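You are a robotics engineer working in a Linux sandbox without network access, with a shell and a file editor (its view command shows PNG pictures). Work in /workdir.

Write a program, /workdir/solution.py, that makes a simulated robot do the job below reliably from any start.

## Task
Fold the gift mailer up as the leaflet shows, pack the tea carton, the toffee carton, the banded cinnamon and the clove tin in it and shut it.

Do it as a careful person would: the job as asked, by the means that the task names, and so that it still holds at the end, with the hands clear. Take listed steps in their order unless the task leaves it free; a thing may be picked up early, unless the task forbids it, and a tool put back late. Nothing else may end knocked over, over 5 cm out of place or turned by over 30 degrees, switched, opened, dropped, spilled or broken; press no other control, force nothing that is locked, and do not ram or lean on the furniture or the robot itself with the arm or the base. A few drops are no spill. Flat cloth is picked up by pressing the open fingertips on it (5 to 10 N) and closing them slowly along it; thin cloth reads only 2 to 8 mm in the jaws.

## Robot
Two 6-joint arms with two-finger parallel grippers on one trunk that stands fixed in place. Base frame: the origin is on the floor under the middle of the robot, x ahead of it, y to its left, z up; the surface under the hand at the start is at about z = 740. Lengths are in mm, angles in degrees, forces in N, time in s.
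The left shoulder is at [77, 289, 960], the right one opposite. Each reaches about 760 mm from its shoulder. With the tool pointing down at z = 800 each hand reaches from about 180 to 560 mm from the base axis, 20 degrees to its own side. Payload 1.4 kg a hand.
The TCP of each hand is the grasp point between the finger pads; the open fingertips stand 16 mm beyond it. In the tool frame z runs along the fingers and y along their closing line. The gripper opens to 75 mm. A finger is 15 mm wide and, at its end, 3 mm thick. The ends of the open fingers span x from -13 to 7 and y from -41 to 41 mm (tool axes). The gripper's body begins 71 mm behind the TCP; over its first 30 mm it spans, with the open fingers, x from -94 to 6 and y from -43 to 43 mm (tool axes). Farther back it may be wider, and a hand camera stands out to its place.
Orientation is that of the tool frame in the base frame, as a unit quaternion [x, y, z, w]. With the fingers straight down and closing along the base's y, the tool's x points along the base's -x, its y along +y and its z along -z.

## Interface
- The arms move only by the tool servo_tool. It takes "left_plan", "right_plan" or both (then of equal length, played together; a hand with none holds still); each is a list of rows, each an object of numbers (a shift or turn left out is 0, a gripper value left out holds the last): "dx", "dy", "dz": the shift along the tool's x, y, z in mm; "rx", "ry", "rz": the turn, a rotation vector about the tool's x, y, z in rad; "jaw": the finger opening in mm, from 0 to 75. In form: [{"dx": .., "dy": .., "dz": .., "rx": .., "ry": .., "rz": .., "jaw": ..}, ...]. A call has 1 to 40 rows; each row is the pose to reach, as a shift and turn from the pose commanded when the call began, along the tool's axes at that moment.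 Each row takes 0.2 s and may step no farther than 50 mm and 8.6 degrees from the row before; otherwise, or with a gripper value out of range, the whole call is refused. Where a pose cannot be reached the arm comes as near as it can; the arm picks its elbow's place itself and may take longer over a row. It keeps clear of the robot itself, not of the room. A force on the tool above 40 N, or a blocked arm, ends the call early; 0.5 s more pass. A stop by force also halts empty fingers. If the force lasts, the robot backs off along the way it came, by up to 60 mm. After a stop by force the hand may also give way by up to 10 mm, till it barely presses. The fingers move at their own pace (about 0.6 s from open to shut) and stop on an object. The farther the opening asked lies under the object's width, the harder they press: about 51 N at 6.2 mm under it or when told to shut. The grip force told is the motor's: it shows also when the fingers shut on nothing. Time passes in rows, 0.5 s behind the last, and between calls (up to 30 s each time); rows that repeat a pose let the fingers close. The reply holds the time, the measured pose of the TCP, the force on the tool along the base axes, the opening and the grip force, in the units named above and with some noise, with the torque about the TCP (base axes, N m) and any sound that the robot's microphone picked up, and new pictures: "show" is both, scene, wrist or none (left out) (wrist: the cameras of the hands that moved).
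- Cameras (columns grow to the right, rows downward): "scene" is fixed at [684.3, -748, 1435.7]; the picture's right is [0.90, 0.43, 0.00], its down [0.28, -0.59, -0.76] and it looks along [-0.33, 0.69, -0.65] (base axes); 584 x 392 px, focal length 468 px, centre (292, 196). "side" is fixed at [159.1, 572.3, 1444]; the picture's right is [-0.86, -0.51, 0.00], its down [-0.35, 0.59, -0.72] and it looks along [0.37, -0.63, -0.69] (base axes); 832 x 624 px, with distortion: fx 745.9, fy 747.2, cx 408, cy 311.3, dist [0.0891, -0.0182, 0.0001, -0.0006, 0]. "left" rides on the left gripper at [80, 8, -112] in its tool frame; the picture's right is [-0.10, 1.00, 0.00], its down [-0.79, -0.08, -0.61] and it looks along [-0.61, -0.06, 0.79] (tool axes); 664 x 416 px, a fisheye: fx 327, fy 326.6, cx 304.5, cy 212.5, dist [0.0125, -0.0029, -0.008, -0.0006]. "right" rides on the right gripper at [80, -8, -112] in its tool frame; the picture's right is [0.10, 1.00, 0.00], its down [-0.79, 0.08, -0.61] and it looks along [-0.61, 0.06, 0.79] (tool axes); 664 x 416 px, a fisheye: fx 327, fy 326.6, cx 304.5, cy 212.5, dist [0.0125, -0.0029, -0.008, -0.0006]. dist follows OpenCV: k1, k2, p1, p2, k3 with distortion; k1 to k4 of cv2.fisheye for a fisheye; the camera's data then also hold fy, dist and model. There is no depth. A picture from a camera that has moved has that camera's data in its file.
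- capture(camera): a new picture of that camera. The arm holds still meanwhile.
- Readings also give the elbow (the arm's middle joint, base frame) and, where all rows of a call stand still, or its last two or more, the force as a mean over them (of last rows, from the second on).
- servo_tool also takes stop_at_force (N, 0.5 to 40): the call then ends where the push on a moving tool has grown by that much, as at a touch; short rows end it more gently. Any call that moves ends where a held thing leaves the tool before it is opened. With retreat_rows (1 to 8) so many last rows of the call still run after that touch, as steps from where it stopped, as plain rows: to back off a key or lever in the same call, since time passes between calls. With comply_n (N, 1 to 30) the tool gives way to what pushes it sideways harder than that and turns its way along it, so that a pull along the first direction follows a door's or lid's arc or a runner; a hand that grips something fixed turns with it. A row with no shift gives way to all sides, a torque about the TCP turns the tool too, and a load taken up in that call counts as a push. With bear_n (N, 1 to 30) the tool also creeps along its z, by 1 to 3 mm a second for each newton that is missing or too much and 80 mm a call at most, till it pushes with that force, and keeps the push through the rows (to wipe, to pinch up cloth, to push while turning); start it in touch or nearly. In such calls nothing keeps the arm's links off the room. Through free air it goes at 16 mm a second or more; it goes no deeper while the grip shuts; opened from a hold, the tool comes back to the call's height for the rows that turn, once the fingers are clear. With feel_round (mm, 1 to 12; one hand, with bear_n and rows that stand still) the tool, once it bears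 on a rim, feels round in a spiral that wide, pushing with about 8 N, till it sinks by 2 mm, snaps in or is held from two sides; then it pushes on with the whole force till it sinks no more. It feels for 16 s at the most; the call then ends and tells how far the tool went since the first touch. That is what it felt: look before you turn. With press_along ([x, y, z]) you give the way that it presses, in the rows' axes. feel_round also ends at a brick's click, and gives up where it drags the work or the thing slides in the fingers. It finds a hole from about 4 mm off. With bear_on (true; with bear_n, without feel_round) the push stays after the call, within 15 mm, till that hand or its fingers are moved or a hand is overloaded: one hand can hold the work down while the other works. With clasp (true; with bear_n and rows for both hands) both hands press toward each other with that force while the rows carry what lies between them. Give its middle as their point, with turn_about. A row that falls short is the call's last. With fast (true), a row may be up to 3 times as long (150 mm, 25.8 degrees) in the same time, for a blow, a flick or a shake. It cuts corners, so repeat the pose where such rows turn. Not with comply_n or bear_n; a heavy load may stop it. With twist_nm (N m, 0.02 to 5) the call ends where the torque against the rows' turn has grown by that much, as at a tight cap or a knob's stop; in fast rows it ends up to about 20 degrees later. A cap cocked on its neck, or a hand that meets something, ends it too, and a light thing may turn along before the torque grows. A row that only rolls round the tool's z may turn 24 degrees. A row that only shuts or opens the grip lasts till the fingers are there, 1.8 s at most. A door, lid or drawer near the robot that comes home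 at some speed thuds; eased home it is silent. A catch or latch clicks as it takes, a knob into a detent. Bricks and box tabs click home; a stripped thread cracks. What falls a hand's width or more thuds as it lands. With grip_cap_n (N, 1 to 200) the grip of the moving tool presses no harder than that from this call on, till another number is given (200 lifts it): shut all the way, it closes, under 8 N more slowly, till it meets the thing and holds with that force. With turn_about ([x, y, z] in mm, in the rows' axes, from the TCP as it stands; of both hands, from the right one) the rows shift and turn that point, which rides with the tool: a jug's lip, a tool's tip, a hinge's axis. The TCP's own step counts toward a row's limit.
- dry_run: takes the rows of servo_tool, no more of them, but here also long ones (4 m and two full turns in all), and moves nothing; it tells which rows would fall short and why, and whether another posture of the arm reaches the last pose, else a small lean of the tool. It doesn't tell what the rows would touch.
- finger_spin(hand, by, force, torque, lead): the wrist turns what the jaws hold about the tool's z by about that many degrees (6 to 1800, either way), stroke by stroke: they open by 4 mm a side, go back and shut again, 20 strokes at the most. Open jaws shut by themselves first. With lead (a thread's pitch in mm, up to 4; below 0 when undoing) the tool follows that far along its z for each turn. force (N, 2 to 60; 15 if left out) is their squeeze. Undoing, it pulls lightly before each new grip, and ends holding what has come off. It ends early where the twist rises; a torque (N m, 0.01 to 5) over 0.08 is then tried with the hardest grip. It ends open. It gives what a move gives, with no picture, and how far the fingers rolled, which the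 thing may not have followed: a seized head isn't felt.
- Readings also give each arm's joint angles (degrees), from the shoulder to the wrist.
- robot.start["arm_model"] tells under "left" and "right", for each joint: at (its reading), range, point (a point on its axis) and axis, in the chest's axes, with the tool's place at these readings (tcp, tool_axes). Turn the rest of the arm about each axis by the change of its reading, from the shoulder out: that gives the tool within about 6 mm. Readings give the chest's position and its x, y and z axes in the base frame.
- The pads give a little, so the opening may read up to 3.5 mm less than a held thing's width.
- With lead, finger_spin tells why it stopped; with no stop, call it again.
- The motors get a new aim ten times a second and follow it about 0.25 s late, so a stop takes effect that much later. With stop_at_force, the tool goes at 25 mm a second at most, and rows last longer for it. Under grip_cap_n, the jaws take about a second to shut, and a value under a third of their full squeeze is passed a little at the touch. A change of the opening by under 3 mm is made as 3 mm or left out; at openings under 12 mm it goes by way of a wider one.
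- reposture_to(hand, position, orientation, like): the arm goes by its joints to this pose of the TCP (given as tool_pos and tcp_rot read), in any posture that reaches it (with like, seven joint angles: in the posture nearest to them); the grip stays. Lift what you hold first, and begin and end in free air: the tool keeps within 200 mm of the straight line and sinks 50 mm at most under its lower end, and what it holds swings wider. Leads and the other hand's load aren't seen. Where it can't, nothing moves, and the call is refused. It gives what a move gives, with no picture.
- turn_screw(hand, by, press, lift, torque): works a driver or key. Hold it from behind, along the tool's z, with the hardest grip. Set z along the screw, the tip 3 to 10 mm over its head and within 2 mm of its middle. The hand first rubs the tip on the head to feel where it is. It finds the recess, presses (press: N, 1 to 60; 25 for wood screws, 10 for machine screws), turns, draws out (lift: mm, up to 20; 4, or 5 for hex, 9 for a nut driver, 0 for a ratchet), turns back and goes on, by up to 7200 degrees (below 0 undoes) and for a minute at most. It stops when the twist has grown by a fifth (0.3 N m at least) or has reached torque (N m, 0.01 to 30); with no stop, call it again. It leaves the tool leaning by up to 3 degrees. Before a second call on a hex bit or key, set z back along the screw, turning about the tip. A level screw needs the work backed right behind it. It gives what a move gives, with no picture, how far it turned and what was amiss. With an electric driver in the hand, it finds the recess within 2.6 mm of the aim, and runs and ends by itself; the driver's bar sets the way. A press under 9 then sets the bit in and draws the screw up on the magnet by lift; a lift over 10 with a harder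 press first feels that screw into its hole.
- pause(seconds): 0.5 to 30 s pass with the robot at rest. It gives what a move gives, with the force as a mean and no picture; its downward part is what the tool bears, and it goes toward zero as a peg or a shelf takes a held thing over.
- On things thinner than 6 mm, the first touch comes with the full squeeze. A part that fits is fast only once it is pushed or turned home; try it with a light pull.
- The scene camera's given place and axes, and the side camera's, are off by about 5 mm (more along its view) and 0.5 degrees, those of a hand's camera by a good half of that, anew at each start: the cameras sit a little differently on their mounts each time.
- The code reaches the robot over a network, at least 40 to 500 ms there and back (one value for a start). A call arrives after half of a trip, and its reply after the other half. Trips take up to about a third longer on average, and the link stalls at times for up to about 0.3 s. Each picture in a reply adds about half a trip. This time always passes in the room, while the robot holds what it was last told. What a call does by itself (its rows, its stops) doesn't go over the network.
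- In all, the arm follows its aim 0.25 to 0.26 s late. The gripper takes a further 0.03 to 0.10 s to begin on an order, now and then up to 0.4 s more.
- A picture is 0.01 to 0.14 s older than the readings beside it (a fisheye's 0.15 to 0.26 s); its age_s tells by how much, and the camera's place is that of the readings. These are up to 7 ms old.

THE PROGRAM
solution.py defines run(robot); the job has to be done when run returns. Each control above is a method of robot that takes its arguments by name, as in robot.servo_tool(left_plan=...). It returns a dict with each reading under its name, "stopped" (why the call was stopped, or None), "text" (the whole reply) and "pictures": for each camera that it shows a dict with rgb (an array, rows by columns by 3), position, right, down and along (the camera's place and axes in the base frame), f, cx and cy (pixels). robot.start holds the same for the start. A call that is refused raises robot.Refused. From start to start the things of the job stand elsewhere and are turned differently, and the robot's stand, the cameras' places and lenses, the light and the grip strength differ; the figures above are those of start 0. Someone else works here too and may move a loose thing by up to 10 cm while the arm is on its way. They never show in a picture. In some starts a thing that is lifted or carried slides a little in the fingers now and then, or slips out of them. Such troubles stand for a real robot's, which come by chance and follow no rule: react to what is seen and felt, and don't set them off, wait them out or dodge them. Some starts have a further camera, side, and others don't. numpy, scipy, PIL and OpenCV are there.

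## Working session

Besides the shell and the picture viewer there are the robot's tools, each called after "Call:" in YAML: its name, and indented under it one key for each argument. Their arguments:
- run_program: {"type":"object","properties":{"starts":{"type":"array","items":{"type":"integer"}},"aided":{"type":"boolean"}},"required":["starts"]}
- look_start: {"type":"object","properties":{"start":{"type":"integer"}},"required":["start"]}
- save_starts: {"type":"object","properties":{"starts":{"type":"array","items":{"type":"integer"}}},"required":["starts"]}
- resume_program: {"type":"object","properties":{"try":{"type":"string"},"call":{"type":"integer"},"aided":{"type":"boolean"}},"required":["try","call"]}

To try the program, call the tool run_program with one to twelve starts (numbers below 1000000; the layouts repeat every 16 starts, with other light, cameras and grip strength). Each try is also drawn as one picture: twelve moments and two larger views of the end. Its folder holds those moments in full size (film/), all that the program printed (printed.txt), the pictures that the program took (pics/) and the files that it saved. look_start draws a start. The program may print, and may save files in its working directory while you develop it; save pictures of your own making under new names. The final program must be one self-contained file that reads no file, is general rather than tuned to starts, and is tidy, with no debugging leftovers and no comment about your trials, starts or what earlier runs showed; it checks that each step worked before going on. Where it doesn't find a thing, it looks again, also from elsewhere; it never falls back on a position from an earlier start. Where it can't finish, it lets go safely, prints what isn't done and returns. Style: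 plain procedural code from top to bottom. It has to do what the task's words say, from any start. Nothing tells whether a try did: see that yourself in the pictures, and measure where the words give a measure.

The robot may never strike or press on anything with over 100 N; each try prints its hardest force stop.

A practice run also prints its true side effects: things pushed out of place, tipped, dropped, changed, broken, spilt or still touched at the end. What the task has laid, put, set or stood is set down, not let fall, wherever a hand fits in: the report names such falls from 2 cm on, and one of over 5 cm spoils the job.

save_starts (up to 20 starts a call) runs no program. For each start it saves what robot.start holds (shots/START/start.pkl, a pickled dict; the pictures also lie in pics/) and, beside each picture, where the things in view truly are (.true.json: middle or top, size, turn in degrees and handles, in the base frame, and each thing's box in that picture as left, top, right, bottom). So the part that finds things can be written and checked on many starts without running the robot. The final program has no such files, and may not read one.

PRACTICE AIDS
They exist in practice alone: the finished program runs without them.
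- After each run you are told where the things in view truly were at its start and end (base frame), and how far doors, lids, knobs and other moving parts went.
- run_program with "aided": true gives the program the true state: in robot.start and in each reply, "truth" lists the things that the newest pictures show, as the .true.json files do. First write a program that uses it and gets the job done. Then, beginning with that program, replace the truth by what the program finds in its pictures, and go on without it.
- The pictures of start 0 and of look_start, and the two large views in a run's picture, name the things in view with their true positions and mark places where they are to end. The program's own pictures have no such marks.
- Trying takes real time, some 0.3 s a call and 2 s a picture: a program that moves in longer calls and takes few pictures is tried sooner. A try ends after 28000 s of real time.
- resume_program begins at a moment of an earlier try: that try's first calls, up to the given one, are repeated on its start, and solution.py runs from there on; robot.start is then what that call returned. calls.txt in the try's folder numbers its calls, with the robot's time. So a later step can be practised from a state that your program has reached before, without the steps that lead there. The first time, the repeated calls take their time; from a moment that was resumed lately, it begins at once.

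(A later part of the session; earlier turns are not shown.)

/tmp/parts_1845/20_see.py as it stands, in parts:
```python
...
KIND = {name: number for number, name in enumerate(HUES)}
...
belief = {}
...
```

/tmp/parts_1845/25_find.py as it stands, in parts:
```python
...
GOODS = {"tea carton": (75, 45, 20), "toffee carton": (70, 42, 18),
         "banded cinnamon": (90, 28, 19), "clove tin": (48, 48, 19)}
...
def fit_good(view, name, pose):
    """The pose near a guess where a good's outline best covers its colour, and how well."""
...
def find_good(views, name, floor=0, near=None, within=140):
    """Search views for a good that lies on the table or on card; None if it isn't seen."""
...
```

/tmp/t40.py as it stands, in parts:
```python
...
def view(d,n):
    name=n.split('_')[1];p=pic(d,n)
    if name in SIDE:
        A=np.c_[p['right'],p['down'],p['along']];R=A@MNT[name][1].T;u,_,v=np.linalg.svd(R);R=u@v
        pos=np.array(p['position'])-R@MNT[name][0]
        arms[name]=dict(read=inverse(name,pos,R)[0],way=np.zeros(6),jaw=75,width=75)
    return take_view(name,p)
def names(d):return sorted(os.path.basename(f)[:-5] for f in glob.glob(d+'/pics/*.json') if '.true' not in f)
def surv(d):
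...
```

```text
truly, at the start (base frame, mm): gift mailer middle [456.0, -7.0, 741.0], turned -88.0 degrees; tea carton middle [565.0, 373.0, 750.0], turned 68.0 degrees; gift mailer inside top [460.0, -7.0, 743.0], turned -88.0 degrees; toffee carton middle [311.0, 275.0, 749.0], turned 109.0 degrees; banded cinnamon middle [339.0, -291.0, 749.0], turned 128.0 degrees; clove tin middle [448.0, -308.0, 749.0], turned 89.0 degrees; gift mailer right front ear middle [375.0, -135.0, 741.0], turned to -0.0 degrees (shut 90.0, open 0.0); gift mailer right outer wall middle [462.0, -142.0, 741.0], turned to -0.0 degrees (shut 90.0, open 0.0); gift mailer right wall top middle [463.0, -176.0, 741.0], turned to 0.0 degrees (shut 90.0, open 0.0); gift mailer right inner wall middle [465.0, -211.0, 741.0], turned to 0.0 degrees (shut 90.0, open 0.0); gift mailer front wall middle [368.0, -11.0, 741.0], turned to 0.0 degrees (shut 90.0, open 0.0); gift mailer right back ear middle [548.0, -128.0, 741.0], turned to 0.0 degrees (shut 90.0, open 0.0); gift mailer left front ear middle [364.0, 114.0, 741.0], turned to -0.0 degrees (shut 90.0, open 0.0); gift mailer back wall middle [544.0, -3.0, 741.0], turned to -0.0 degrees (shut 90.0, open 0.0); gift mailer left wall top middle [449.0, 163.0, 741.0], turned to 0.0 degrees (shut 90.0, open 0.0); gift mailer left inner wall middle [447.0, 197.0, 741.0], turned to 0.0 degrees (shut 90.0, open 0.0)
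truly, at the end (base frame, mm): gift mailer middle [311.0, 17.0, 741.0], turned -69.0 degrees; tea carton middle [327.0, -1.0, 753.0], turned 18.0 degrees; gift mailer inside top [314.0, 19.0, 743.0], turned -69.0 degrees; toffee carton middle [319.0, 46.0, 752.0], turned -163.0 degrees; banded cinnamon middle [344.0, -45.0, 752.0], turned -158.0 degrees; clove tin middle [350.0, -42.0, 771.0], turned 134.0 degrees; gift mailer left lid wing middle [299.0, 111.0, 854.0], turned to 90.4 degrees (shut 90.0, open 0.0); gift mailer left wall top middle [274.0, 111.0, 804.0], turned to 91.4 degrees (shut 90.0, open 0.0); gift mailer right lid wing middle [368.0, -65.0, 854.0], turned to 76.3 degrees (shut 90.0, open 0.0); gift mailer left outer wall middle [273.0, 114.0, 773.0], turned to 89.6 degrees (shut 90.0, open 0.0); gift mailer left inner wall middle [276.0, 107.0, 773.0], turned to 88.0 degrees (shut 90.0, open 0.0); gift mailer right wall top middle [347.0, -76.0, 804.0], turned to 93.6 degrees (shut 90.0, open 0.0); gift mailer tuck flap middle [317.0, 20.0, 912.0], turned to 78.6 degrees (shut 90.0, open 0.0); gift mailer left front ear middle [245.0, 99.0, 772.0], turned to 89.5 degrees (shut 90.0, open 0.0); gift mailer right front ear middle [317.0, -88.0, 772.0], turned to 89.5 degrees (shut 90.0, open 0.0); gift mailer lid middle [353.0, 34.0, 858.0], turned to 12.4 degrees (shut 90.0, open 0.0)
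truly, parts that move: gift mailer right front ear turns from 90 (shut) to 0 (open) degrees: -0 at the start, -11.8 to 155.4 on the way, 89.5 at the end; gift mailer right outer wall turns from 90 (shut) to 0 (open) degrees: -0 at the start, -0.1 to 90.4 on the way, 89.6 at the end; gift mailer right wall top turns from 90 (shut) to 0 (open) degrees: 0 at the start, -0.9 to 98.2 on the way, 93.6 at the end; gift mailer right inner wall turns from 90 (shut) to 0 (open) degrees: 0 at the start, 0 to 112.4 on the way, 85.8 at the end; gift mailer front wall turns from 90 (shut) to 0 (open) degrees: 0 at the start, 0 to 140.6 on the way, 89.9 at the end; gift mailer right back ear turns from 90 (shut) to 0 (open) degrees: 0 at the start, -43.4 to 144.1 on the way, 89.5 at the end; gift mailer left front ear turns from 90 (shut) to 0 (open) degrees: -0 at the start, -11.8 to 151.3 on the way, 89.5 at the end; gift mailer back wall turns from 90 (shut) to 0 (open) degrees: -0 at the start, -0.1 to 152.1 on the way, 89.5 at the end
trouble: a move ended early (stopped in row 9 (right hand): the arm was blocked; the commanded pose is now the measured one)
trouble: the mailer has moved
trouble: a move ended early (out of reach)
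trouble: could not fold: lid, tuck
not done: shut

start 102: the program ran to its end; ended at 1348 s after 574 calls; force stops 0; side effects: none; picture: runs/098_start102/film.png
truly, at the start (base frame, mm): gift mailer middle [573.0, -241.0, 741.0], turned 106.0 degrees; tea carton middle [610.0, 124.0, 750.0], turned 88.0 degrees; gift mailer inside top [569.0, -242.0, 743.0], turned 106.0 degrees; toffee carton middle [339.0, 155.0, 749.0], turned -32.0 degrees; banded cinnamon middle [322.0, -471.0, 749.0], turned 111.0 degrees; clove tin middle [409.0, -537.0, 749.0], turned 78.0 degrees; gift mailer tuck flap middle [325.0, -310.0, 741.0], turned to -0.0 degrees (shut 90.0, open 0.0); gift mailer lid middle [405.0, -288.0, 741.0], turned to -0.0 degrees (shut 90.0, open 0.0); gift mailer left lid wing middle [435.0, -399.0, 741.0], turned to 0.0 degrees (shut 90.0, open 0.0); gift mailer back wall middle [488.0, -265.0, 741.0], turned to -0.0 degrees (shut 90.0, open 0.0); gift mailer right lid wing middle [374.0, -177.0, 741.0], turned to 0.0 degrees (shut 90.0, open 0.0); gift mailer left back ear middle [523.0, -385.0, 741.0], turned to 0.0 degrees (shut 90.0, open 0.0); gift mailer right back ear middle [456.0, -144.0, 741.0], turned to 0.0 degrees (shut 90.0, open 0.0); gift mailer right inner wall middle [518.0, -44.0, 741.0], turned to 0.0 degrees (shut 90.0, open 0.0); gift mailer right wall top middle [527.0, -78.0, 741.0], turned to 0.0 degrees (shut 90.0, open 0.0); gift mailer left outer wall middle [609.0, -371.0, 741.0], turned to -0.0 degrees (shut 90.0, open 0.0)
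truly, at the end (base frame, mm): gift mailer middle [396.0, 6.0, 741.0], turned -86.0 degrees; tea carton middle [402.0, -1.0, 753.0], turned -176.0 degrees; gift mailer inside top [400.0, 6.0, 743.0], turned -86.0 degrees; toffee carton middle [396.0, 59.0, 752.0], turned 4.0 degrees; banded cinnamon middle [408.0, -55.0, 752.0], turned -175.0 degrees; clove tin middle [413.0, 0.0, 772.0], turned 68.0 degrees; gift mailer left wall top middle [389.0, 106.0, 805.0], turned to 87.2 degrees (shut 90.0, open 0.0); gift mailer right wall top middle [403.0, -94.0, 805.0], turned to 88.8 degrees (shut 90.0, open 0.0); gift mailer right front ear middle [372.0, -96.0, 772.0], turned to 89.5 degrees (shut 90.0, open 0.0); gift mailer left outer wall middle [388.0, 109.0, 773.0], turned to 89.6 degrees (shut 90.0, open 0.0); gift mailer right outer wall middle [404.0, -97.0, 773.0], turned to 89.6 degrees (shut 90.0, open 0.0); gift mailer right lid wing middle [404.0, -84.0, 779.0], turned to 93.2 degrees (shut 90.0, open 0.0); gift mailer left lid wing middle [390.0, 96.0, 779.0], turned to 94.9 degrees (shut 90.0, open 0.0); gift mailer left front ear middle [357.0, 103.0, 772.0], turned to 89.5 degrees (shut 90.0, open 0.0); gift mailer left inner wall middle [389.0, 102.0, 774.0], turned to 92.1 degrees (shut 90.0, open 0.0); gift mailer right inner wall middle [403.0, -90.0, 774.0], turned to 90.5 degrees (shut 90.0, open 0.0)
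truly, parts that move: gift mailer tuck flap turns from 90 (shut) to 0 (open) degrees: -0 at the start, -0 to 141.7 on the way, 88.5 at the end; gift mailer lid turns from 90 (shut) to 0 (open) degrees: -0 at the start, -3.4 to 91.3 on the way, 91.1 at the end; gift mailer left lid wing turns from 90 (shut) to 0 (open) degrees: 0 at the start, 0 to 159.3 on the way, 94.9 at the end; gift mailer back wall turns from 90 (shut) to 0 (open) degrees: -0 at the start, -0.1 to 150.6 on the way, 91.2 at the end; gift mailer right lid wing turns from 90 (shut) to 0 (open) degrees: 0 at the start, 0 to 156.5 on the way, 93.2 at the end; gift mailer left back ear turns from 90 (shut) to 0 (open) degrees: 0 at the start, -17.9 to 147.6 on the way, 89.5 at the end; gift mailer right back ear turns from 90 (shut) to 0 (open) degrees: 0 at the start, -37.6 to 147.3 on the way, 89.5 at the end; gift mailer right inner wall turns from 90 (shut) to 0 (open) degrees: 0 at the start, 0 to 108.5 on the way, 90.5 at the end
done

start 106: the program ran to its end; ended at 1474 s after 587 calls; force stops 0; side effects: none; picture: runs/098_start106/film.png
truly, at the start (base frame, mm): gift mailer middle [492.0, -68.0, 741.0], turned 83.0 degrees; tea carton middle [439.0, 275.0, 750.0], turned -55.0 degrees; gift mailer inside top [489.0, -68.0, 743.0], turned 83.0 degrees; toffee carton middle [566.0, 339.0, 749.0], turned 73.0 degrees; banded cinnamon middle [360.0, -338.0, 749.0], turned 104.0 degrees; clove tin middle [532.0, -465.0, 749.0], turned -7.0 degrees; gift mailer left back ear middle [391.0, -181.0, 741.0], turned to 0.0 degrees (shut 90.0, open 0.0); gift mailer left lid wing middle [304.0, -160.0, 741.0], turned to 0.0 degrees (shut 90.0, open 0.0); gift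 mailer left inner wall middle [467.0, -271.0, 741.0], turned to 0.0 degrees (shut 90.0, open 0.0); gift mailer left wall top middle [471.0, -237.0, 741.0], turned to 0.0 degrees (shut 90.0, open 0.0); gift mailer left outer wall middle [475.0, -202.0, 741.0], turned to -0.0 degrees (shut 90.0, open 0.0); gift mailer right lid wing middle [334.0, 68.0, 741.0], turned to 0.0 degrees (shut 90.0, open 0.0); gift mailer right back ear middle [422.0, 67.0, 741.0], turned to 0.0 degrees (shut 90.0, open 0.0); gift mailer back wall middle [405.0, -57.0, 741.0], turned to -0.0 degrees (shut 90.0, open 0.0); gift mailer lid middle [319.0, -46.0, 741.0], turned to -0.0 degrees (shut 90.0, open 0.0); gift mailer left front ear middle [563.0, -203.0, 741.0], turned to -0.0 degrees (shut 90.0, open 0.0)
truly, at the end (base frame, mm): gift mailer middle [402.0, -1.0, 741.0], turned -89.0 degrees; tea carton middle [408.0, -9.0, 753.0], turned 1.0 degrees; gift mailer inside top [406.0, -1.0, 743.0], turned -89.0 degrees; toffee carton middle [405.0, 54.0, 752.0], turned 1.0 degrees; banded cinnamon middle [411.0, -62.0, 752.0], turned -178.0 degrees; clove tin middle [419.0, -7.0, 772.0], turned -6.0 degrees; gift mailer right wall top middle [404.0, -101.0, 805.0], turned to 86.0 degrees (shut 90.0, open 0.0); gift mailer left wall top middle [400.0, 100.0, 805.0], turned to 87.0 degrees (shut 90.0, open 0.0); gift mailer right lid wing middle [403.0, -91.0, 783.0], turned to 93.2 degrees (shut 90.0, open 0.0); gift mailer right outer wall middle [404.0, -104.0, 773.0], turned to 89.6 degrees (shut 90.0, open 0.0); gift mailer right front ear middle [372.0, -101.0, 772.0], turned to 89.5 degrees (shut 90.0, open 0.0); gift mailer left lid wing middle [400.0, 90.0, 783.0], turned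 to 94.1 degrees (shut 90.0, open 0.0); gift mailer left outer wall middle [400.0, 103.0, 773.0], turned to 89.6 degrees (shut 90.0, open 0.0); gift mailer right inner wall middle [404.0, -97.0, 774.0], turned to 93.3 degrees (shut 90.0, open 0.0); gift mailer left front ear middle [369.0, 99.0, 772.0], turned to 89.5 degrees (shut 90.0, open 0.0); gift mailer left inner wall middle [401.0, 96.0, 774.0], turned to 92.3 degrees (shut 90.0, open 0.0)
truly, parts that move: gift mailer left back ear turns from 90 (shut) to 0 (open) degrees: 0 at the start, -15.5 to 148.7 on the way, 89.5 at the end; gift mailer left lid wing turns from 90 (shut) to 0 (open) degrees: 0 at the start, 0 to 157.9 on the way, 94.1 at the end; gift mailer left inner wall turns from 90 (shut) to 0 (open) degrees: 0 at the start, 0 to 107.2 on the way, 92.3 at the end; gift mailer left wall top turns from 90 (shut) to 0 (open) degrees: 0 at the start, -5.3 to 98.7 on the way, 87 at the end; gift mailer left outer wall turns from 90 (shut) to 0 (open) degrees: -0 at the start, -0.2 to 90.4 on the way, 89.6 at the end; gift mailer right lid wing turns from 90 (shut) to 0 (open) degrees: 0 at the start, 0 to 156.3 on the way, 93.2 at the end; gift mailer right back ear turns from 90 (shut) to 0 (open) degrees: 0 at the start, -32.9 to 144.7 on the way, 89.5 at the end; gift mailer back wall turns from 90 (shut) to 0 (open) degrees: -0 at the start, -0.1 to 149.4 on the way, 91 at the end
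trouble: the fingers slipped off the right inner wall
done

start 116: the program ran to its end; ended at 1360 s after 532 calls; force stops 0; side effects: none; picture: runs/098_start116/film.png
truly, at the start (base frame, mm): gift mailer middle [456.0, -7.0, 741.0], turned -88.0 degrees; tea carton middle [565.0, 373.0, 750.0], turned 68.0 degrees; gift mailer inside top [460.0, -7.0, 743.0], turned -88.0 degrees; toffee carton middle [311.0, 275.0, 749.0], turned 109.0 degrees; banded cinnamon middle [339.0, -291.0, 749.0], turned 128.0 degrees; clove tin middle [448.0, -308.0, 749.0], turned 89.0 degrees; gift mailer left front ear middle [364.0, 114.0, 741.0], turned to -0.0 degrees (shut 90.0, open 0.0); gift mailer right front ear middle [375.0, -135.0, 741.0], turned to -0.0 degrees (shut 90.0, open 0.0); gift mailer left wall top middle [449.0, 163.0, 741.0], turned to 0.0 degrees (shut 90.0, open 0.0); gift mailer left inner wall middle [447.0, 197.0, 741.0], turned to 0.0 degrees (shut 90.0, open 0.0); gift mailer left outer wall middle [450.0, 128.0, 741.0], turned to -0.0 degrees (shut 90.0, open 0.0); gift mailer front wall middle [368.0, -11.0, 741.0], turned to 0.0 degrees (shut 90.0, open 0.0); gift mailer right outer wall middle [462.0, -142.0, 741.0], turned to -0.0 degrees (shut 90.0, open 0.0); gift mailer right wall top middle [463.0, -176.0, 741.0], turned to 0.0 degrees (shut 90.0, open 0.0); gift mailer right inner wall middle [465.0, -211.0, 741.0], turned to 0.0 degrees (shut 90.0, open 0.0); gift mailer left back ear middle [537.0, 122.0, 741.0], turned to 0.0 degrees (shut 90.0, open 0.0)
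truly, at the end (base frame, mm): gift mailer middle [388.0, -9.0, 741.0], turned -93.0 degrees; tea carton middle [391.0, -16.0, 753.0], turned -4.0 degrees; gift mailer inside top [392.0, -9.0, 743.0], turned -93.0 degrees; toffee carton middle [405.0, 43.0, 752.0], turned 174.0 degrees; banded cinnamon middle [393.0, -71.0, 752.0], turned 176.0 degrees; clove tin middle [403.0, -19.0, 772.0], turned 115.0 degrees; gift mailer right wall top middle [381.0, -109.0, 805.0], turned to 88.3 degrees (shut 90.0, open 0.0); gift mailer left wall top middle [394.0, 91.0, 805.0], turned to 88.1 degrees (shut 90.0, open 0.0); gift mailer right outer wall middle [381.0, -112.0, 773.0], turned to 89.6 degrees (shut 90.0, open 0.0); gift mailer right lid wing middle [383.0, -101.0, 779.0], turned to 90.0 degrees (shut 90.0, open 0.0); gift mailer right front ear middle [350.0, -107.0, 772.0], turned to 89.5 degrees (shut 90.0, open 0.0); gift mailer right inner wall middle [382.0, -105.0, 774.0], turned to 91.1 degrees (shut 90.0, open 0.0); gift mailer left front ear middle [362.0, 93.0, 772.0], turned to 89.5 degrees (shut 90.0, open 0.0); gift mailer left outer wall middle [394.0, 94.0, 773.0], turned to 89.6 degrees (shut 90.0, open 0.0); gift mailer right back ear middle [412.0, -111.0, 771.0], turned to 89.5 degrees (shut 90.0, open 0.0); gift mailer left lid wing middle [394.0, 81.0, 779.0], turned to 93.6 degrees (shut 90.0, open 0.0)
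truly, parts that move: gift mailer left front ear turns from 90 (shut) to 0 (open) degrees: -0 at the start, -9.5 to 157 on the way, 89.5 at the end; gift mailer right front ear turns from 90 (shut) to 0 (open) degrees: -0 at the start, -9.5 to 155.4 on the way, 89.5 at the end; gift mailer left wall top turns from 90 (shut) to 0 (open) degrees: 0 at the start, -5.3 to 98.7 on the way, 88.1 at the end; gift mailer left inner wall turns from 90 (shut) to 0 (open) degrees: 0 at the start, -0.2 to 108.3 on the way, 91.2 at the end; gift mailer left outer wall turns from 90 (shut) to 0 (open) degrees: -0 at the start, -0.3 to 90.4 on the way, 89.6 at the end; gift mailer front wall turns from 90 (shut) to 0 (open) degrees: 0 at the start, 0 to 139.5 on the way, 89.4 at the end; gift mailer right outer wall turns from 90 (shut) to 0 (open) degrees: -0 at the start, -0.1 to 90.4 on the way, 89.6 at the end; gift mailer right wall top turns from 90 (shut) to 0 (open) degrees: 0 at the start, -0.8 to 97.7 on the way, 88.3 at the end
done
```

```bash
cd /workdir; cat parts/35_goods.py; cat runs/098_start85/calls.txt | tail -50 | cut -c1-150; ls runs/098_start85/pics | grep png | tr '\n' ' '
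```

```text
# ---------------------------------------------------------- handling goods

GRIP = np.array([-4, 0, 8])
PITCH = 36
BULGES = np.array([(86, 0, -118), (-94, 43, -86), (-94, -43, -86), (0, 22, 16), (0, -22, 16)])


def holding(pitch=PITCH, roll=0):
    """The tool's axes in those of a good that it grips across its width."""
    return turn(X, roll) @ turn(Y, -pitch) @ TOOL_DOWN


def grip_at(pose, hold, lift=0):
    return pose[:3] + (15 + lift) * Z, turn(Z, pose[3]) @ hold


def leeway(hand, place, rot, point=TIP):
    """How much room a pose leaves to the joints' limits, the trunk and the leaflet."""
    joints, spare = solve(hand, place, rot, point)
    position, rot = forward(hand, joints)[:2]
    bulges = position + BULGES @ rot.T
    return min(spare, np.maximum(bulges[:, 0] - TRUNK, bulges[:, 2] - 925).min(),
               charted(room["clear"], bulges[:3]).min() - 25)


def choose_grip(hand, name, pose, holds):
    """The good's pose, turned as its symmetry allows, and the first hold within reach."""
    poses = [pose + (0, 0, 0, spin) for spin in range(0, 360, 15 if name == "clove tin" else 180)]
    for hold in holds:
        rooms = [min(leeway(hand, *grip_at(turned, hold, lift), GRIP) for lift in (0, 80))
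                 for turned in poses]
        if max(rooms) > 10:
            return poses[np.argmax(rooms)], hold
    return None


def take(robot, hand, name, holds):
    """Look at a good from close above and grip it; its pose and the hold, or None."""
    width = GOODS[name][1]
    for _ in range(3):
        grip = choose_grip(hand, name, room[name], holds)
        if grip is None:
            return None
        pose, hold = grip
        travel(robot, hand, *grip_at(pose, hold, 80), GRIP, jaw=75, settle=2)
        seen = find_good([photograph(robot, hand)], name, pose[2] - TABLE, pose[:3])
        if seen is None:
            return None
        room[name] = seen
        say('seen',name,seen,T.get(name,{}).get('centre'),T.get(name,{}).get('yaw'))
        change = np.r_[seen[:3] - pose[:3], wrap(seen[3] - pose[3], 180) * (name != "clove tin")]
        pose = pose + change
        if np.abs(change).max() > 20 or leeway(hand, *grip_at(pose, hold), GRIP) < 8:
            continue
        move(robot, hand, grip_at(pose, hold, 24), point=GRIP, step=18, jaw=min(width + 28, 75))
        move(robot, hand, grip_at(pose, hold), point=GRIP, step=5)
        if abs(set_jaws(robot, hand, 0, cap=10) - width) < 6:
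            rep('held',hand,GRIP)
            return pose, hold
        rep('missed',hand,GRIP)
        set_jaws(robot, hand, 75)
        move(robot, hand, grip_at(pose, hold, 80), point=GRIP)
    return None


def set_down(robot, hand, name, pose, hold):
    move(robot, hand, grip_at(pose, hold, 16), point=GRIP, step=12, settle=2, patience=0)
    move(robot, hand, grip_at(pose, hold, -1), point=GRIP, step=5, settle=2, patience=0)
    if where(hand, GRIP)[0][2] > grip_at(pose, hold, 16)[0][2]:
        raise Trouble("something lies under the " + name)
    if arms[hand]["width"] < GOODS[name][1] - 12:
        raise Trouble(f"the {name} is no longer in the fingers")
    set_jaws(robot, hand, GOODS[name][1] + 8)
    room[name] = pose
    move(robot, hand, grip_at(pose, hold, 25), point=GRIP, step=10, settle=0)
56 103.2 s servo_tool
57 103.3 s capture
58 106.9 s servo_tool
59 110.5 s servo_tool
60 110.6 s capture
61 110.7 s capture
62 110.8 s capture
63 114.7 s servo_tool
64 114.8 s capture
65 116.8 s servo_tool
66 120.4 s servo_tool
67 120.4 s capture
68 120.6 s capture
69 120.7 s capture
70 124.6 s servo_tool
71 124.7 s capture
72 126.7 s servo_tool
73 130.3 s servo_tool
74 130.3 s capture
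75 130.5 s capture
76 130.6 s capture
77 134.5 s servo_tool
78 134.6 s capture
79 136.6 s servo_tool
80 140.1 s servo_tool
81 140.2 s capture
82 140.3 s capture
83 140.4 s capture
84 144.4 s servo_tool
85 144.4 s capture
86 146.4 s servo_tool
87 150.0 s servo_tool
88 150.1 s capture
89 150.2 s capture
90 150.3 s capture
91 154.2 s servo_tool
92 154.3 s capture
93 156.3 s servo_tool
94 159.8 s servo_tool
95 159.9 s capture
96 160.1 s capture
97 160.2 s capture
98 161.6 s servo_tool
99 163.3 s servo_tool
100 164.5 s servo_tool
101 165.2 s reposture_to
102 166.5 s servo_tool
103 168.2 s servo_tool
104 169.4 s servo_tool
105 170.2 s reposture_to
000_left.png 000_right.png 000_scene.png 000_side.png 004_left.png 005_right.png 009_left.png 010_right.png 011_scene.png 012_side.png 015_left.png 031_right.png 046_left.png 056_left.png 058_left.png 074_right.png 078_left.png 079_right.png 080_scene.png 082_right.png 086_left.png 087_right.png 088_scene.png 090_right.png 094_left.png 095_right.png 096_scene.png 098_right.png 102_left.png 103_right.png 104_scene.png 106_right.png 110_left.png 111_right.png 112_scene.png 114_right.png 118_left.png 119_right.png 120_scene.png 
```

```bash
cd /workdir; cat parts/70_shut.py; cat /tmp/t40.py; grep -n 'stop' runs/098_start100/calls.txt | cut -c1-200; ls runs/098_start100/pics | grep png | tail -75 | tr '\n' ' '; echo; ls runs/098_start92/pics | grep png | tail -62 | tr '\n' ' '
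```

```text
# ---------------------------------------------------------------- shutting

def fold_wing(robot, hand, angle=160):
    """Draw a wing round with one finger, then squeeze it against the lid to set."""
    side, wing = SIDE[hand], hand + " wing"
    rot = tool((0, -side, -0.58), (0, 0, -1))
    point = fingertip(rot, toward(-1, 0, 0), 56)

    def stop(angle, moment):
        return against(wing, wing, (165, 131 * side, -3), angle, rot, moment)

    start = folded(wing)
    place = stop(start - 28, 0)[0]
    move(robot, hand, (place + toward(0, 55 * side, 30), rot), (place, rot), point=point,
         jaw=56, step=35)
    move(robot, hand, *[stop(part, 115) for part in steps(start, 125, 8)], point=point, step=10)
    peek(robot,'scene','125')
    jaw = 3 + 38 * np.tan(np.radians(180 - angle))
    middle = on("lid", (176, 55 * side, jaw / 2 - CARD / 2))
    move(robot, hand, (middle, rot), jaw=jaw, grip_cap_n=200, settle=3)
    robot.pause(seconds=DWELL)
    peek(robot,'scene','max')
    move(robot, hand, (stop(135, 0)[0], rot), point=fingertip(rot, toward(-1, 0, 0), 36), jaw=36)
    move(robot, hand, *[stop(part, 0) for part in steps(125, 85, 10)],
         (stop(85, 0)[0] + toward(0, 80 * side, 30), rot), point=point, jaw=56)


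def crease_tuck(robot):
    """Grip the tuck flap and turn it as far as the wrist goes."""
    def grip(angle):
        return (on("tuck", (266, -40, 0), {"tuck": angle}),
                turn(toward(0, -1, 0), angle) @ tool((0, 0.55, -1), (0, -1, 0)))

    start = folded("tuck")
    place, rot = grip(start)
    move(robot, "right", (at(0, -170, 285), rot), (place - 60 * rot[:, 2], rot), (place, rot),
         jaw=50, step=30)
    pinch(robot, "right", 30)
    move(robot, "right", *[grip(angle) for angle in steps(start, 78, 6)])
    robot.pause(seconds=DWELL / 2)
    move(robot, "right", *[grip(angle) for angle in steps(78, 45, 6)])
    let_go(robot, "right", 30, 60)


def tuck_in(robot):
    """Press the tuck flap down and carry it into the mailer between the fingertips."""
    def stop(lid, tuck, force, jaw):
        rot = turn(across, 4 + 0.58 * lid) @ tool((0, 0.45, -1), (0, -1, 0))
        near = on("tuck", (274, -25, -2), {"lid": lid, "tuck": tuck})
        return near - rot @ (fingertip(rot, toward(-1, 0, 0), jaw) - TIP), rot, force, jaw

    aside = toward(0, 70, 0)
    hold_down(robot, "left", at(-15, 100.5, 64.5), side_tool("left", 50, 0.1), 16, 0, aside)
    glance(robot, "right")
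    across, first = toward(0, -1, 0), 0.85 * folded("lid")
    place, rot = stop(folded("lid"), folded("tuck"), NO_FORCE, 75)[:2]
    move(robot, "right", (place + toward(-15, -30, 45), rot), (place + 8 * Z, rot), jaw=75)
    follow(robot, "right", [
        stop(first + lid, tuck, turn(across, first) @ toward(ahead, 0, -down), jaw)
        for lid, tuck, ahead, down, jaw in ((7, 65, 0.9, 2.5, 75), (7, 85, 1.6, 4.5, 75),
                                            (7, 105, 1.7, 5, 66), (8, 122, 1.7, 5, 52),
                                            (10, 132, 1, 5, 38))], most=3)
    peek(robot,'scene','wedge')
    lift_off(robot, "left", 70, aside)
    follow(robot, "right", [stop(lid, 132, -4.5 * Z, 38)
                            for lid in (*steps(first + 18, 72, 10), 72)], most=5)
    peek(robot,'scene','in')
    press_lid(robot, 58, 74, 3.5)
    place, rot = where("right")
    move(robot, "right", (place, rot), settle=2)
    move(robot, "right", (at(-52, -25, 73), rot), point=fingertip(rot, toward(-1, 0, 0), 56),
         jaw=56, step=6, settle=3)
    lift_off(robot, "right", 90)
    peek(robot,'scene','free')


def on_lid(angle, force=0):
    return on("lid", (205, 58, -2), {"lid": angle}), tool((0.1, -0.95, -1), (0, 1, 0)), -force * Z


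def press_lid(robot, start, end, force):
    """Bring the left fingers over the lid and press it from one angle to another."""
    place, rot, _ = on_lid(start)
    move(robot, "left", (place + toward(10, 60, 65), rot), (place, rot), jaw=0, step=30)
    move(robot, "left", on_lid(end, force), step=8)


def shut_lid(robot):
    if folded("lid") < 68:
        tuck_in(robot)
    else:
        press_lid(robot, folded("lid") - 12, 74, 2)
    move(robot, "left", *[on_lid(angle, 5) for angle in steps(74, 90, 5)], step=10)
    move(robot, "left", on_lid(90, 15), settle=3)
    robot.pause(seconds=3 * DWELL)
    peek(robot,'scene','pressed')
    lift_off(robot, "left", 70)
import sys;sys.path.insert(0,'/workdir')
import os;os.chdir('/tmp')
from D import *
import json
from PIL import Image
def pic(d,n):
    j=json.load(open(f'{d}/pics/{n}.json'));j['rgb']=np.array(Image.open(f'{d}/pics/{n}.png').convert('RGB'));return j
MNT={}
def mounts(d):
    for h,s in SIDE.items():
        r=np.array([-.10*s,1,0.]);a=np.array([-.61,-.06*s,.79]);dn=np.array([-.79,-.08*s,-.61])
        A=np.c_[r,dn,a];u,_,v=np.linalg.svd(A);MNT[h]=(np.array([80,8*s,-112.]),u@v)
mounts(0)
def view(d,n):
    name=n.split('_')[1];p=pic(d,n)
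    if name in SIDE:
        A=np.c_[p['right'],p['down'],p['along']];R=A@MNT[name][1].T;u,_,v=np.linalg.svd(R);R=u@v
        pos=np.array(p['position'])-R@MNT[name][0]
        arms[name]=dict(read=inverse(name,pos,R)[0],way=np.zeros(6),jaw=75,width=75)
    return take_view(name,p)
def names(d):return sorted(os.path.basename(f)[:-5] for f in glob.glob(d+'/pics/*.json') if '.true' not in f)
def surv(d):
    ns=[n for n in names(d) if not n.startswith('000')]
    start_belief()
    k=max(i for i,n in enumerate(ns[:6]) if n.split('_')[1] not in SIDE)+1
    vs=[view(d,n) for n in ns[:k]]
    close=[v for v in vs if v['name'] in SIDE];fixed=[v for v in vs if v['name'] not in SIDE]
    place,match=find_blank(fixed+close)
    for hand in SIDE:fit_fingertips([v for v in close if v['name']==hand])
    assume(PLACE,place,np.array([15,15,4]));fit_views(fixed);fit_views(close,(40,30,20,12,6,4,3,3));map_table(fixed+close)
    return fixed+close
if __name__=='__main__':
    d='/workdir/runs/092_start68';vs=surv(d);print(belief['values'][:3])
    for n in GOODS:print(n,find_good(vs,n))
    pickle.dump((belief,room),open('/tmp/s68.pkl','wb'))
    ch=np.uint8(np.clip(room['table']+128,0,255));ch[(room['table']>8)]//=2
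    belief['values'][:3]=373,-11,-4
    for c in CREASE:belief['values'][CREASE[c]]=0 if c.split()[-1] in('lid','wing','tuck') else 90
    v=view(d,'459_right');n='banded cinnamon'
    print(find_good([v],n,0,np.array([348,-387,740.])), fit_good(v,n,np.array([343,-387,740.,0])))
    im=v['rgb'][...,::-1].copy();im[v['kind']==KIND[n]]=(255,0,255)
    k=from_above(without_mailer(v),15)
    cv2.imwrite('/tmp/g.png',np.vstack([np.pad(im,((0,0),(0,136),(0,0))),np.hstack([np.repeat(ch[::-1,::-1,None],3,2),np.repeat(np.uint8(k*36)[::-1,::-1,None],3,2)])]))
512_right.png 513_scene.png 519_left.png 555_left.png 556_right.png 557_scene.png 560_left.png 565_right.png 568_left.png 577_left.png 578_right.png 579_scene.png 582_left.png 587_right.png 590_left.png 599_left.png 600_right.png 601_scene.png 604_right.png 609_left.png 612_right.png 621_left.png 622_right.png 623_scene.png 626_right.png 631_left.png 634_right.png 643_left.png 644_right.png 645_scene.png 651_left.png 663_left.png 664_right.png 665_scene.png 671_right.png 677_left.png 678_right.png 679_scene.png 685_right.png 697_left.png 698_right.png 699_scene.png 705_right.png 719_left.png 720_right.png 721_scene.png 724_right.png 753_left.png 754_right.png 755_scene.png 761_right.png 767_left.png 768_right.png 769_scene.png 772_right.png 799_left.png 800_right.png 801_scene.png 807_left.png 813_left.png 814_right.png 815_scene.png 818_left.png 819_right.png 822_right.png 848_left.png 849_right.png 850_scene.png 856_left.png 867_left.png 868_right.png 869_scene.png 882_left.png 883_right.png 884_scene.png 
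109_right.png 110_scene.png 112_right.png 129_left.png 130_right.png 131_scene.png 136_right.png 145_left.png 146_right.png 147_scene.png 161_left.png 162_right.png 173_left.png 174_right.png 175_scene.png 177_left.png 186_left.png 187_right.png 188_scene.png 190_right.png 199_left.png 200_right.png 201_scene.png 213_left.png 214_right.png 234_left.png 235_right.png 236_scene.png 242_left.png 258_left.png 259_right.png 260_scene.png 266_right.png 271_right.png 287_left.png 288_right.png 289_scene.png 295_right.png 300_right.png 337_left.png 338_right.png 339_scene.png 345_left.png 386_left.png 387_right.png 388_scene.png 394_left.png 433_left.png 434_right.png 435_scene.png 441_left.png 479_left.png 480_right.png 481_scene.png 487_left.png 525_left.png 526_right.png 527_scene.png 533_left.png 571_left.png 572_right.png 573_scene.png 
```

```bash
cd /workdir; sed -n '/^def find_good/,/^def [a-z_]*(.*):$/p;/^def fit_good/,/^def find_good/p' parts/25_find.py | head -90; sed -n '/^def make_ready/,/^def [a-z_]*(.*):$/p' parts/*.py
cat > /tmp/t61.py <<'E'
from t40 import *
d='/workdir/runs/098_start85';vs=surv(d);print(belief['values'][:3])
for n in GOODS:print(n,find_good(vs,n))
n='clove tin';v=view(d,'082_right');g=find_good(vs,n);print(find_good([v],n,0,g[:3]),fit_good(v,n,g))
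pickle.dump((belief,room),open('/tmp/s85.pkl','wb'))
im=v['rgb'][...,::-1].copy();im2=im.copy();im2[v['kind']==KIND[n]]=(255,0,255)
def ld(d,ns,s=.5):return np.hstack([cv2.resize(np.pad((i:=cv2.imread(f'{d}/pics/{n}.png')),((0,416-i.shape[0]),(0,664-i.shape[1]),(0,0))),None,fx=s,fy=s,interpolation=cv2.INTER_AREA) for n in ns])
cv2.imwrite('/tmp/g.png',np.hstack([im,im2]))
d='/workdir/runs/098_start100'
def sc(d,n):return cv2.resize(cv2.imread(f'{d}/pics/{n}.png')[90:290,130:396],None,fx=1.25,fy=1.25)
ns=[n for n in names(d) if 'scene' in n and int(n[:3])>500]
print(ns)
ims=[cv2.putText(cv2.resize(cv2.imread(f'{d}/pics/{n.replace("scene","left").replace(n[:3],str(int(n[:3])-2))}.png'),None,fx=.6,fy=.6,interpolation=cv2.INTER_AREA),n[:3],(5,20),0,.7,(0,0,255),2) for n in ns[:16]]
ims+=[ims[0]*0]*(16-len(ims))
cv2.imwrite('/tmp/h.png',np.vstack([np.hstack(ims[i:i+4]) for i in range(0,16,4)]))
E
python /tmp/t61.py
```

```text
def fit_good(view, name, pose):
    """The pose near a guess where a good's outline best covers its colour, and how well."""
    camera = true_camera(view, belief["values"])
    own = np.uint8(view["kind"] == KIND[name])
    ground = (view["kind"] == KIND["table"]) | cv2.erode(view["card"], np.ones((5, 5)))

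    def shares(pose):
        hull = cv2.convexHull(np.int32(project(view, camera, corners(name, pose)) * 16))
        mask = cv2.fillConvexPoly(np.zeros_like(own), hull, 1, shift=4)
        return np.array([cv2.countNonZero(mask & own), cv2.countNonZero(mask & ground),
                         cv2.contourArea(hull) / 256 + 1])

    for size in (8, 8, 4, 2, 1, 1):
        for way in np.array([(0, 0, 0, 3), (1, 0, 0, 0), (0, 1, 0, 0)]):
            trials = pose + np.outer((0, 1, -1, 2, -2, 3, -3, 4, -4),
                                     way * size / 2 * (1, 1, 1, 1.8))
            pose = max(trials, key=lambda trial: shares(trial) @ (1, -1, 0))
    own, ground, area = shares(pose)
    return pose, (own - ground / 2) / area


def without_mailer(view):
    """A view with the mailer painted over, as the shade in it has the cinnamon's colour."""
    mask = silhouette(view, true_camera(view, belief["values"]), belief["values"])
    return dict(view, kind=np.where(mask, np.uint8(KIND["card"]), view["kind"]))


def find_good(views, name, floor=0, near=None, within=140):
def find_good(views, name, floor=0, near=None, within=140):
    """Search views for a good that lies on the table or on card; None if it isn't seen."""
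    if floor == 0 and folded("front") > 50:
        views = [without_mailer(view) for view in views]
    on_table, scores = room["table"] > 24, []
    for view in views:
        kinds = from_above(view, floor + 15)
        own, ground = kinds == KIND[name], (kinds <= KIND["card"]) & (room["table"] > 0)
        score = (around(1.5 * (own & on_table) - 0.5 * (kinds > KIND["grey"]), 0, 36).clip(0)
                 * (around(ground, 56, 76) - 2 * around(own, 56, 76)))
        if near is not None:
            score *= np.linalg.norm((GRID - near)[..., :2], axis=2) < within
        scores.append(score)
    total = np.sum(scores, axis=0) * on_table * IN_RANGE
    cell = np.unravel_index(total.argmax(), total.shape)
    guess = np.r_[GRID[cell][:2], TABLE + floor, 0]
    pose, quality = max((fit_good(view, name, guess) for view, score in zip(views, scores)
                         if score[cell] > 0.02), key=lambda fit: fit[1], default=(None, 0))
    return pose if quality > 0.22 and charted(on_table, pose) else None


def find_blank(views):
def make_ready(robot, name):
    """See to it that a good lies out of the way, where it can be gripped for packing."""
    distance = swept()
    for _ in range(6):
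        pose = room[name]
        hand = nearest_hand(pose)
        if (charted(distance, corners(name, pose)).min() > 35
                and choose_grip(hand, name, pose, [holding()])):
            return
        try:
            if choose_grip(hand, name, pose, ANY_HOLD) is None:
                draw_near(robot, hand, name)
            elif set_aside(robot, hand, name, distance):
                return
            else:
                search(robot, [name])
        except Trouble as trouble:
            recover(robot, trouble)
            search(robot, [name])
    raise Trouble(f"the {name} could not be set ready")


def make_way(robot, hand):
[350.6 -15.2  30.8]
tea carton [340.  366.  740.  -62.1]
toffee carton [505.  260.5 740.   27. ]
banded cinnamon [ 485.5 -255.   740.    64.8]
clove tin [ 656.  -158.5  740.   -40.5]
[ 670.  -160.5  740.   121.5] (array([ 670. , -160.5,  740. ,  -62.1]), np.float64(1.0194403508897232))
['513_scene', '557_scene', '579_scene', '601_scene', '623_scene', '645_scene', '665_scene', '679_scene', '699_scene', '721_scene', '755_scene', '769_scene', '801_scene', '815_scene', '850_scene', '869_scene', '884_scene']
```

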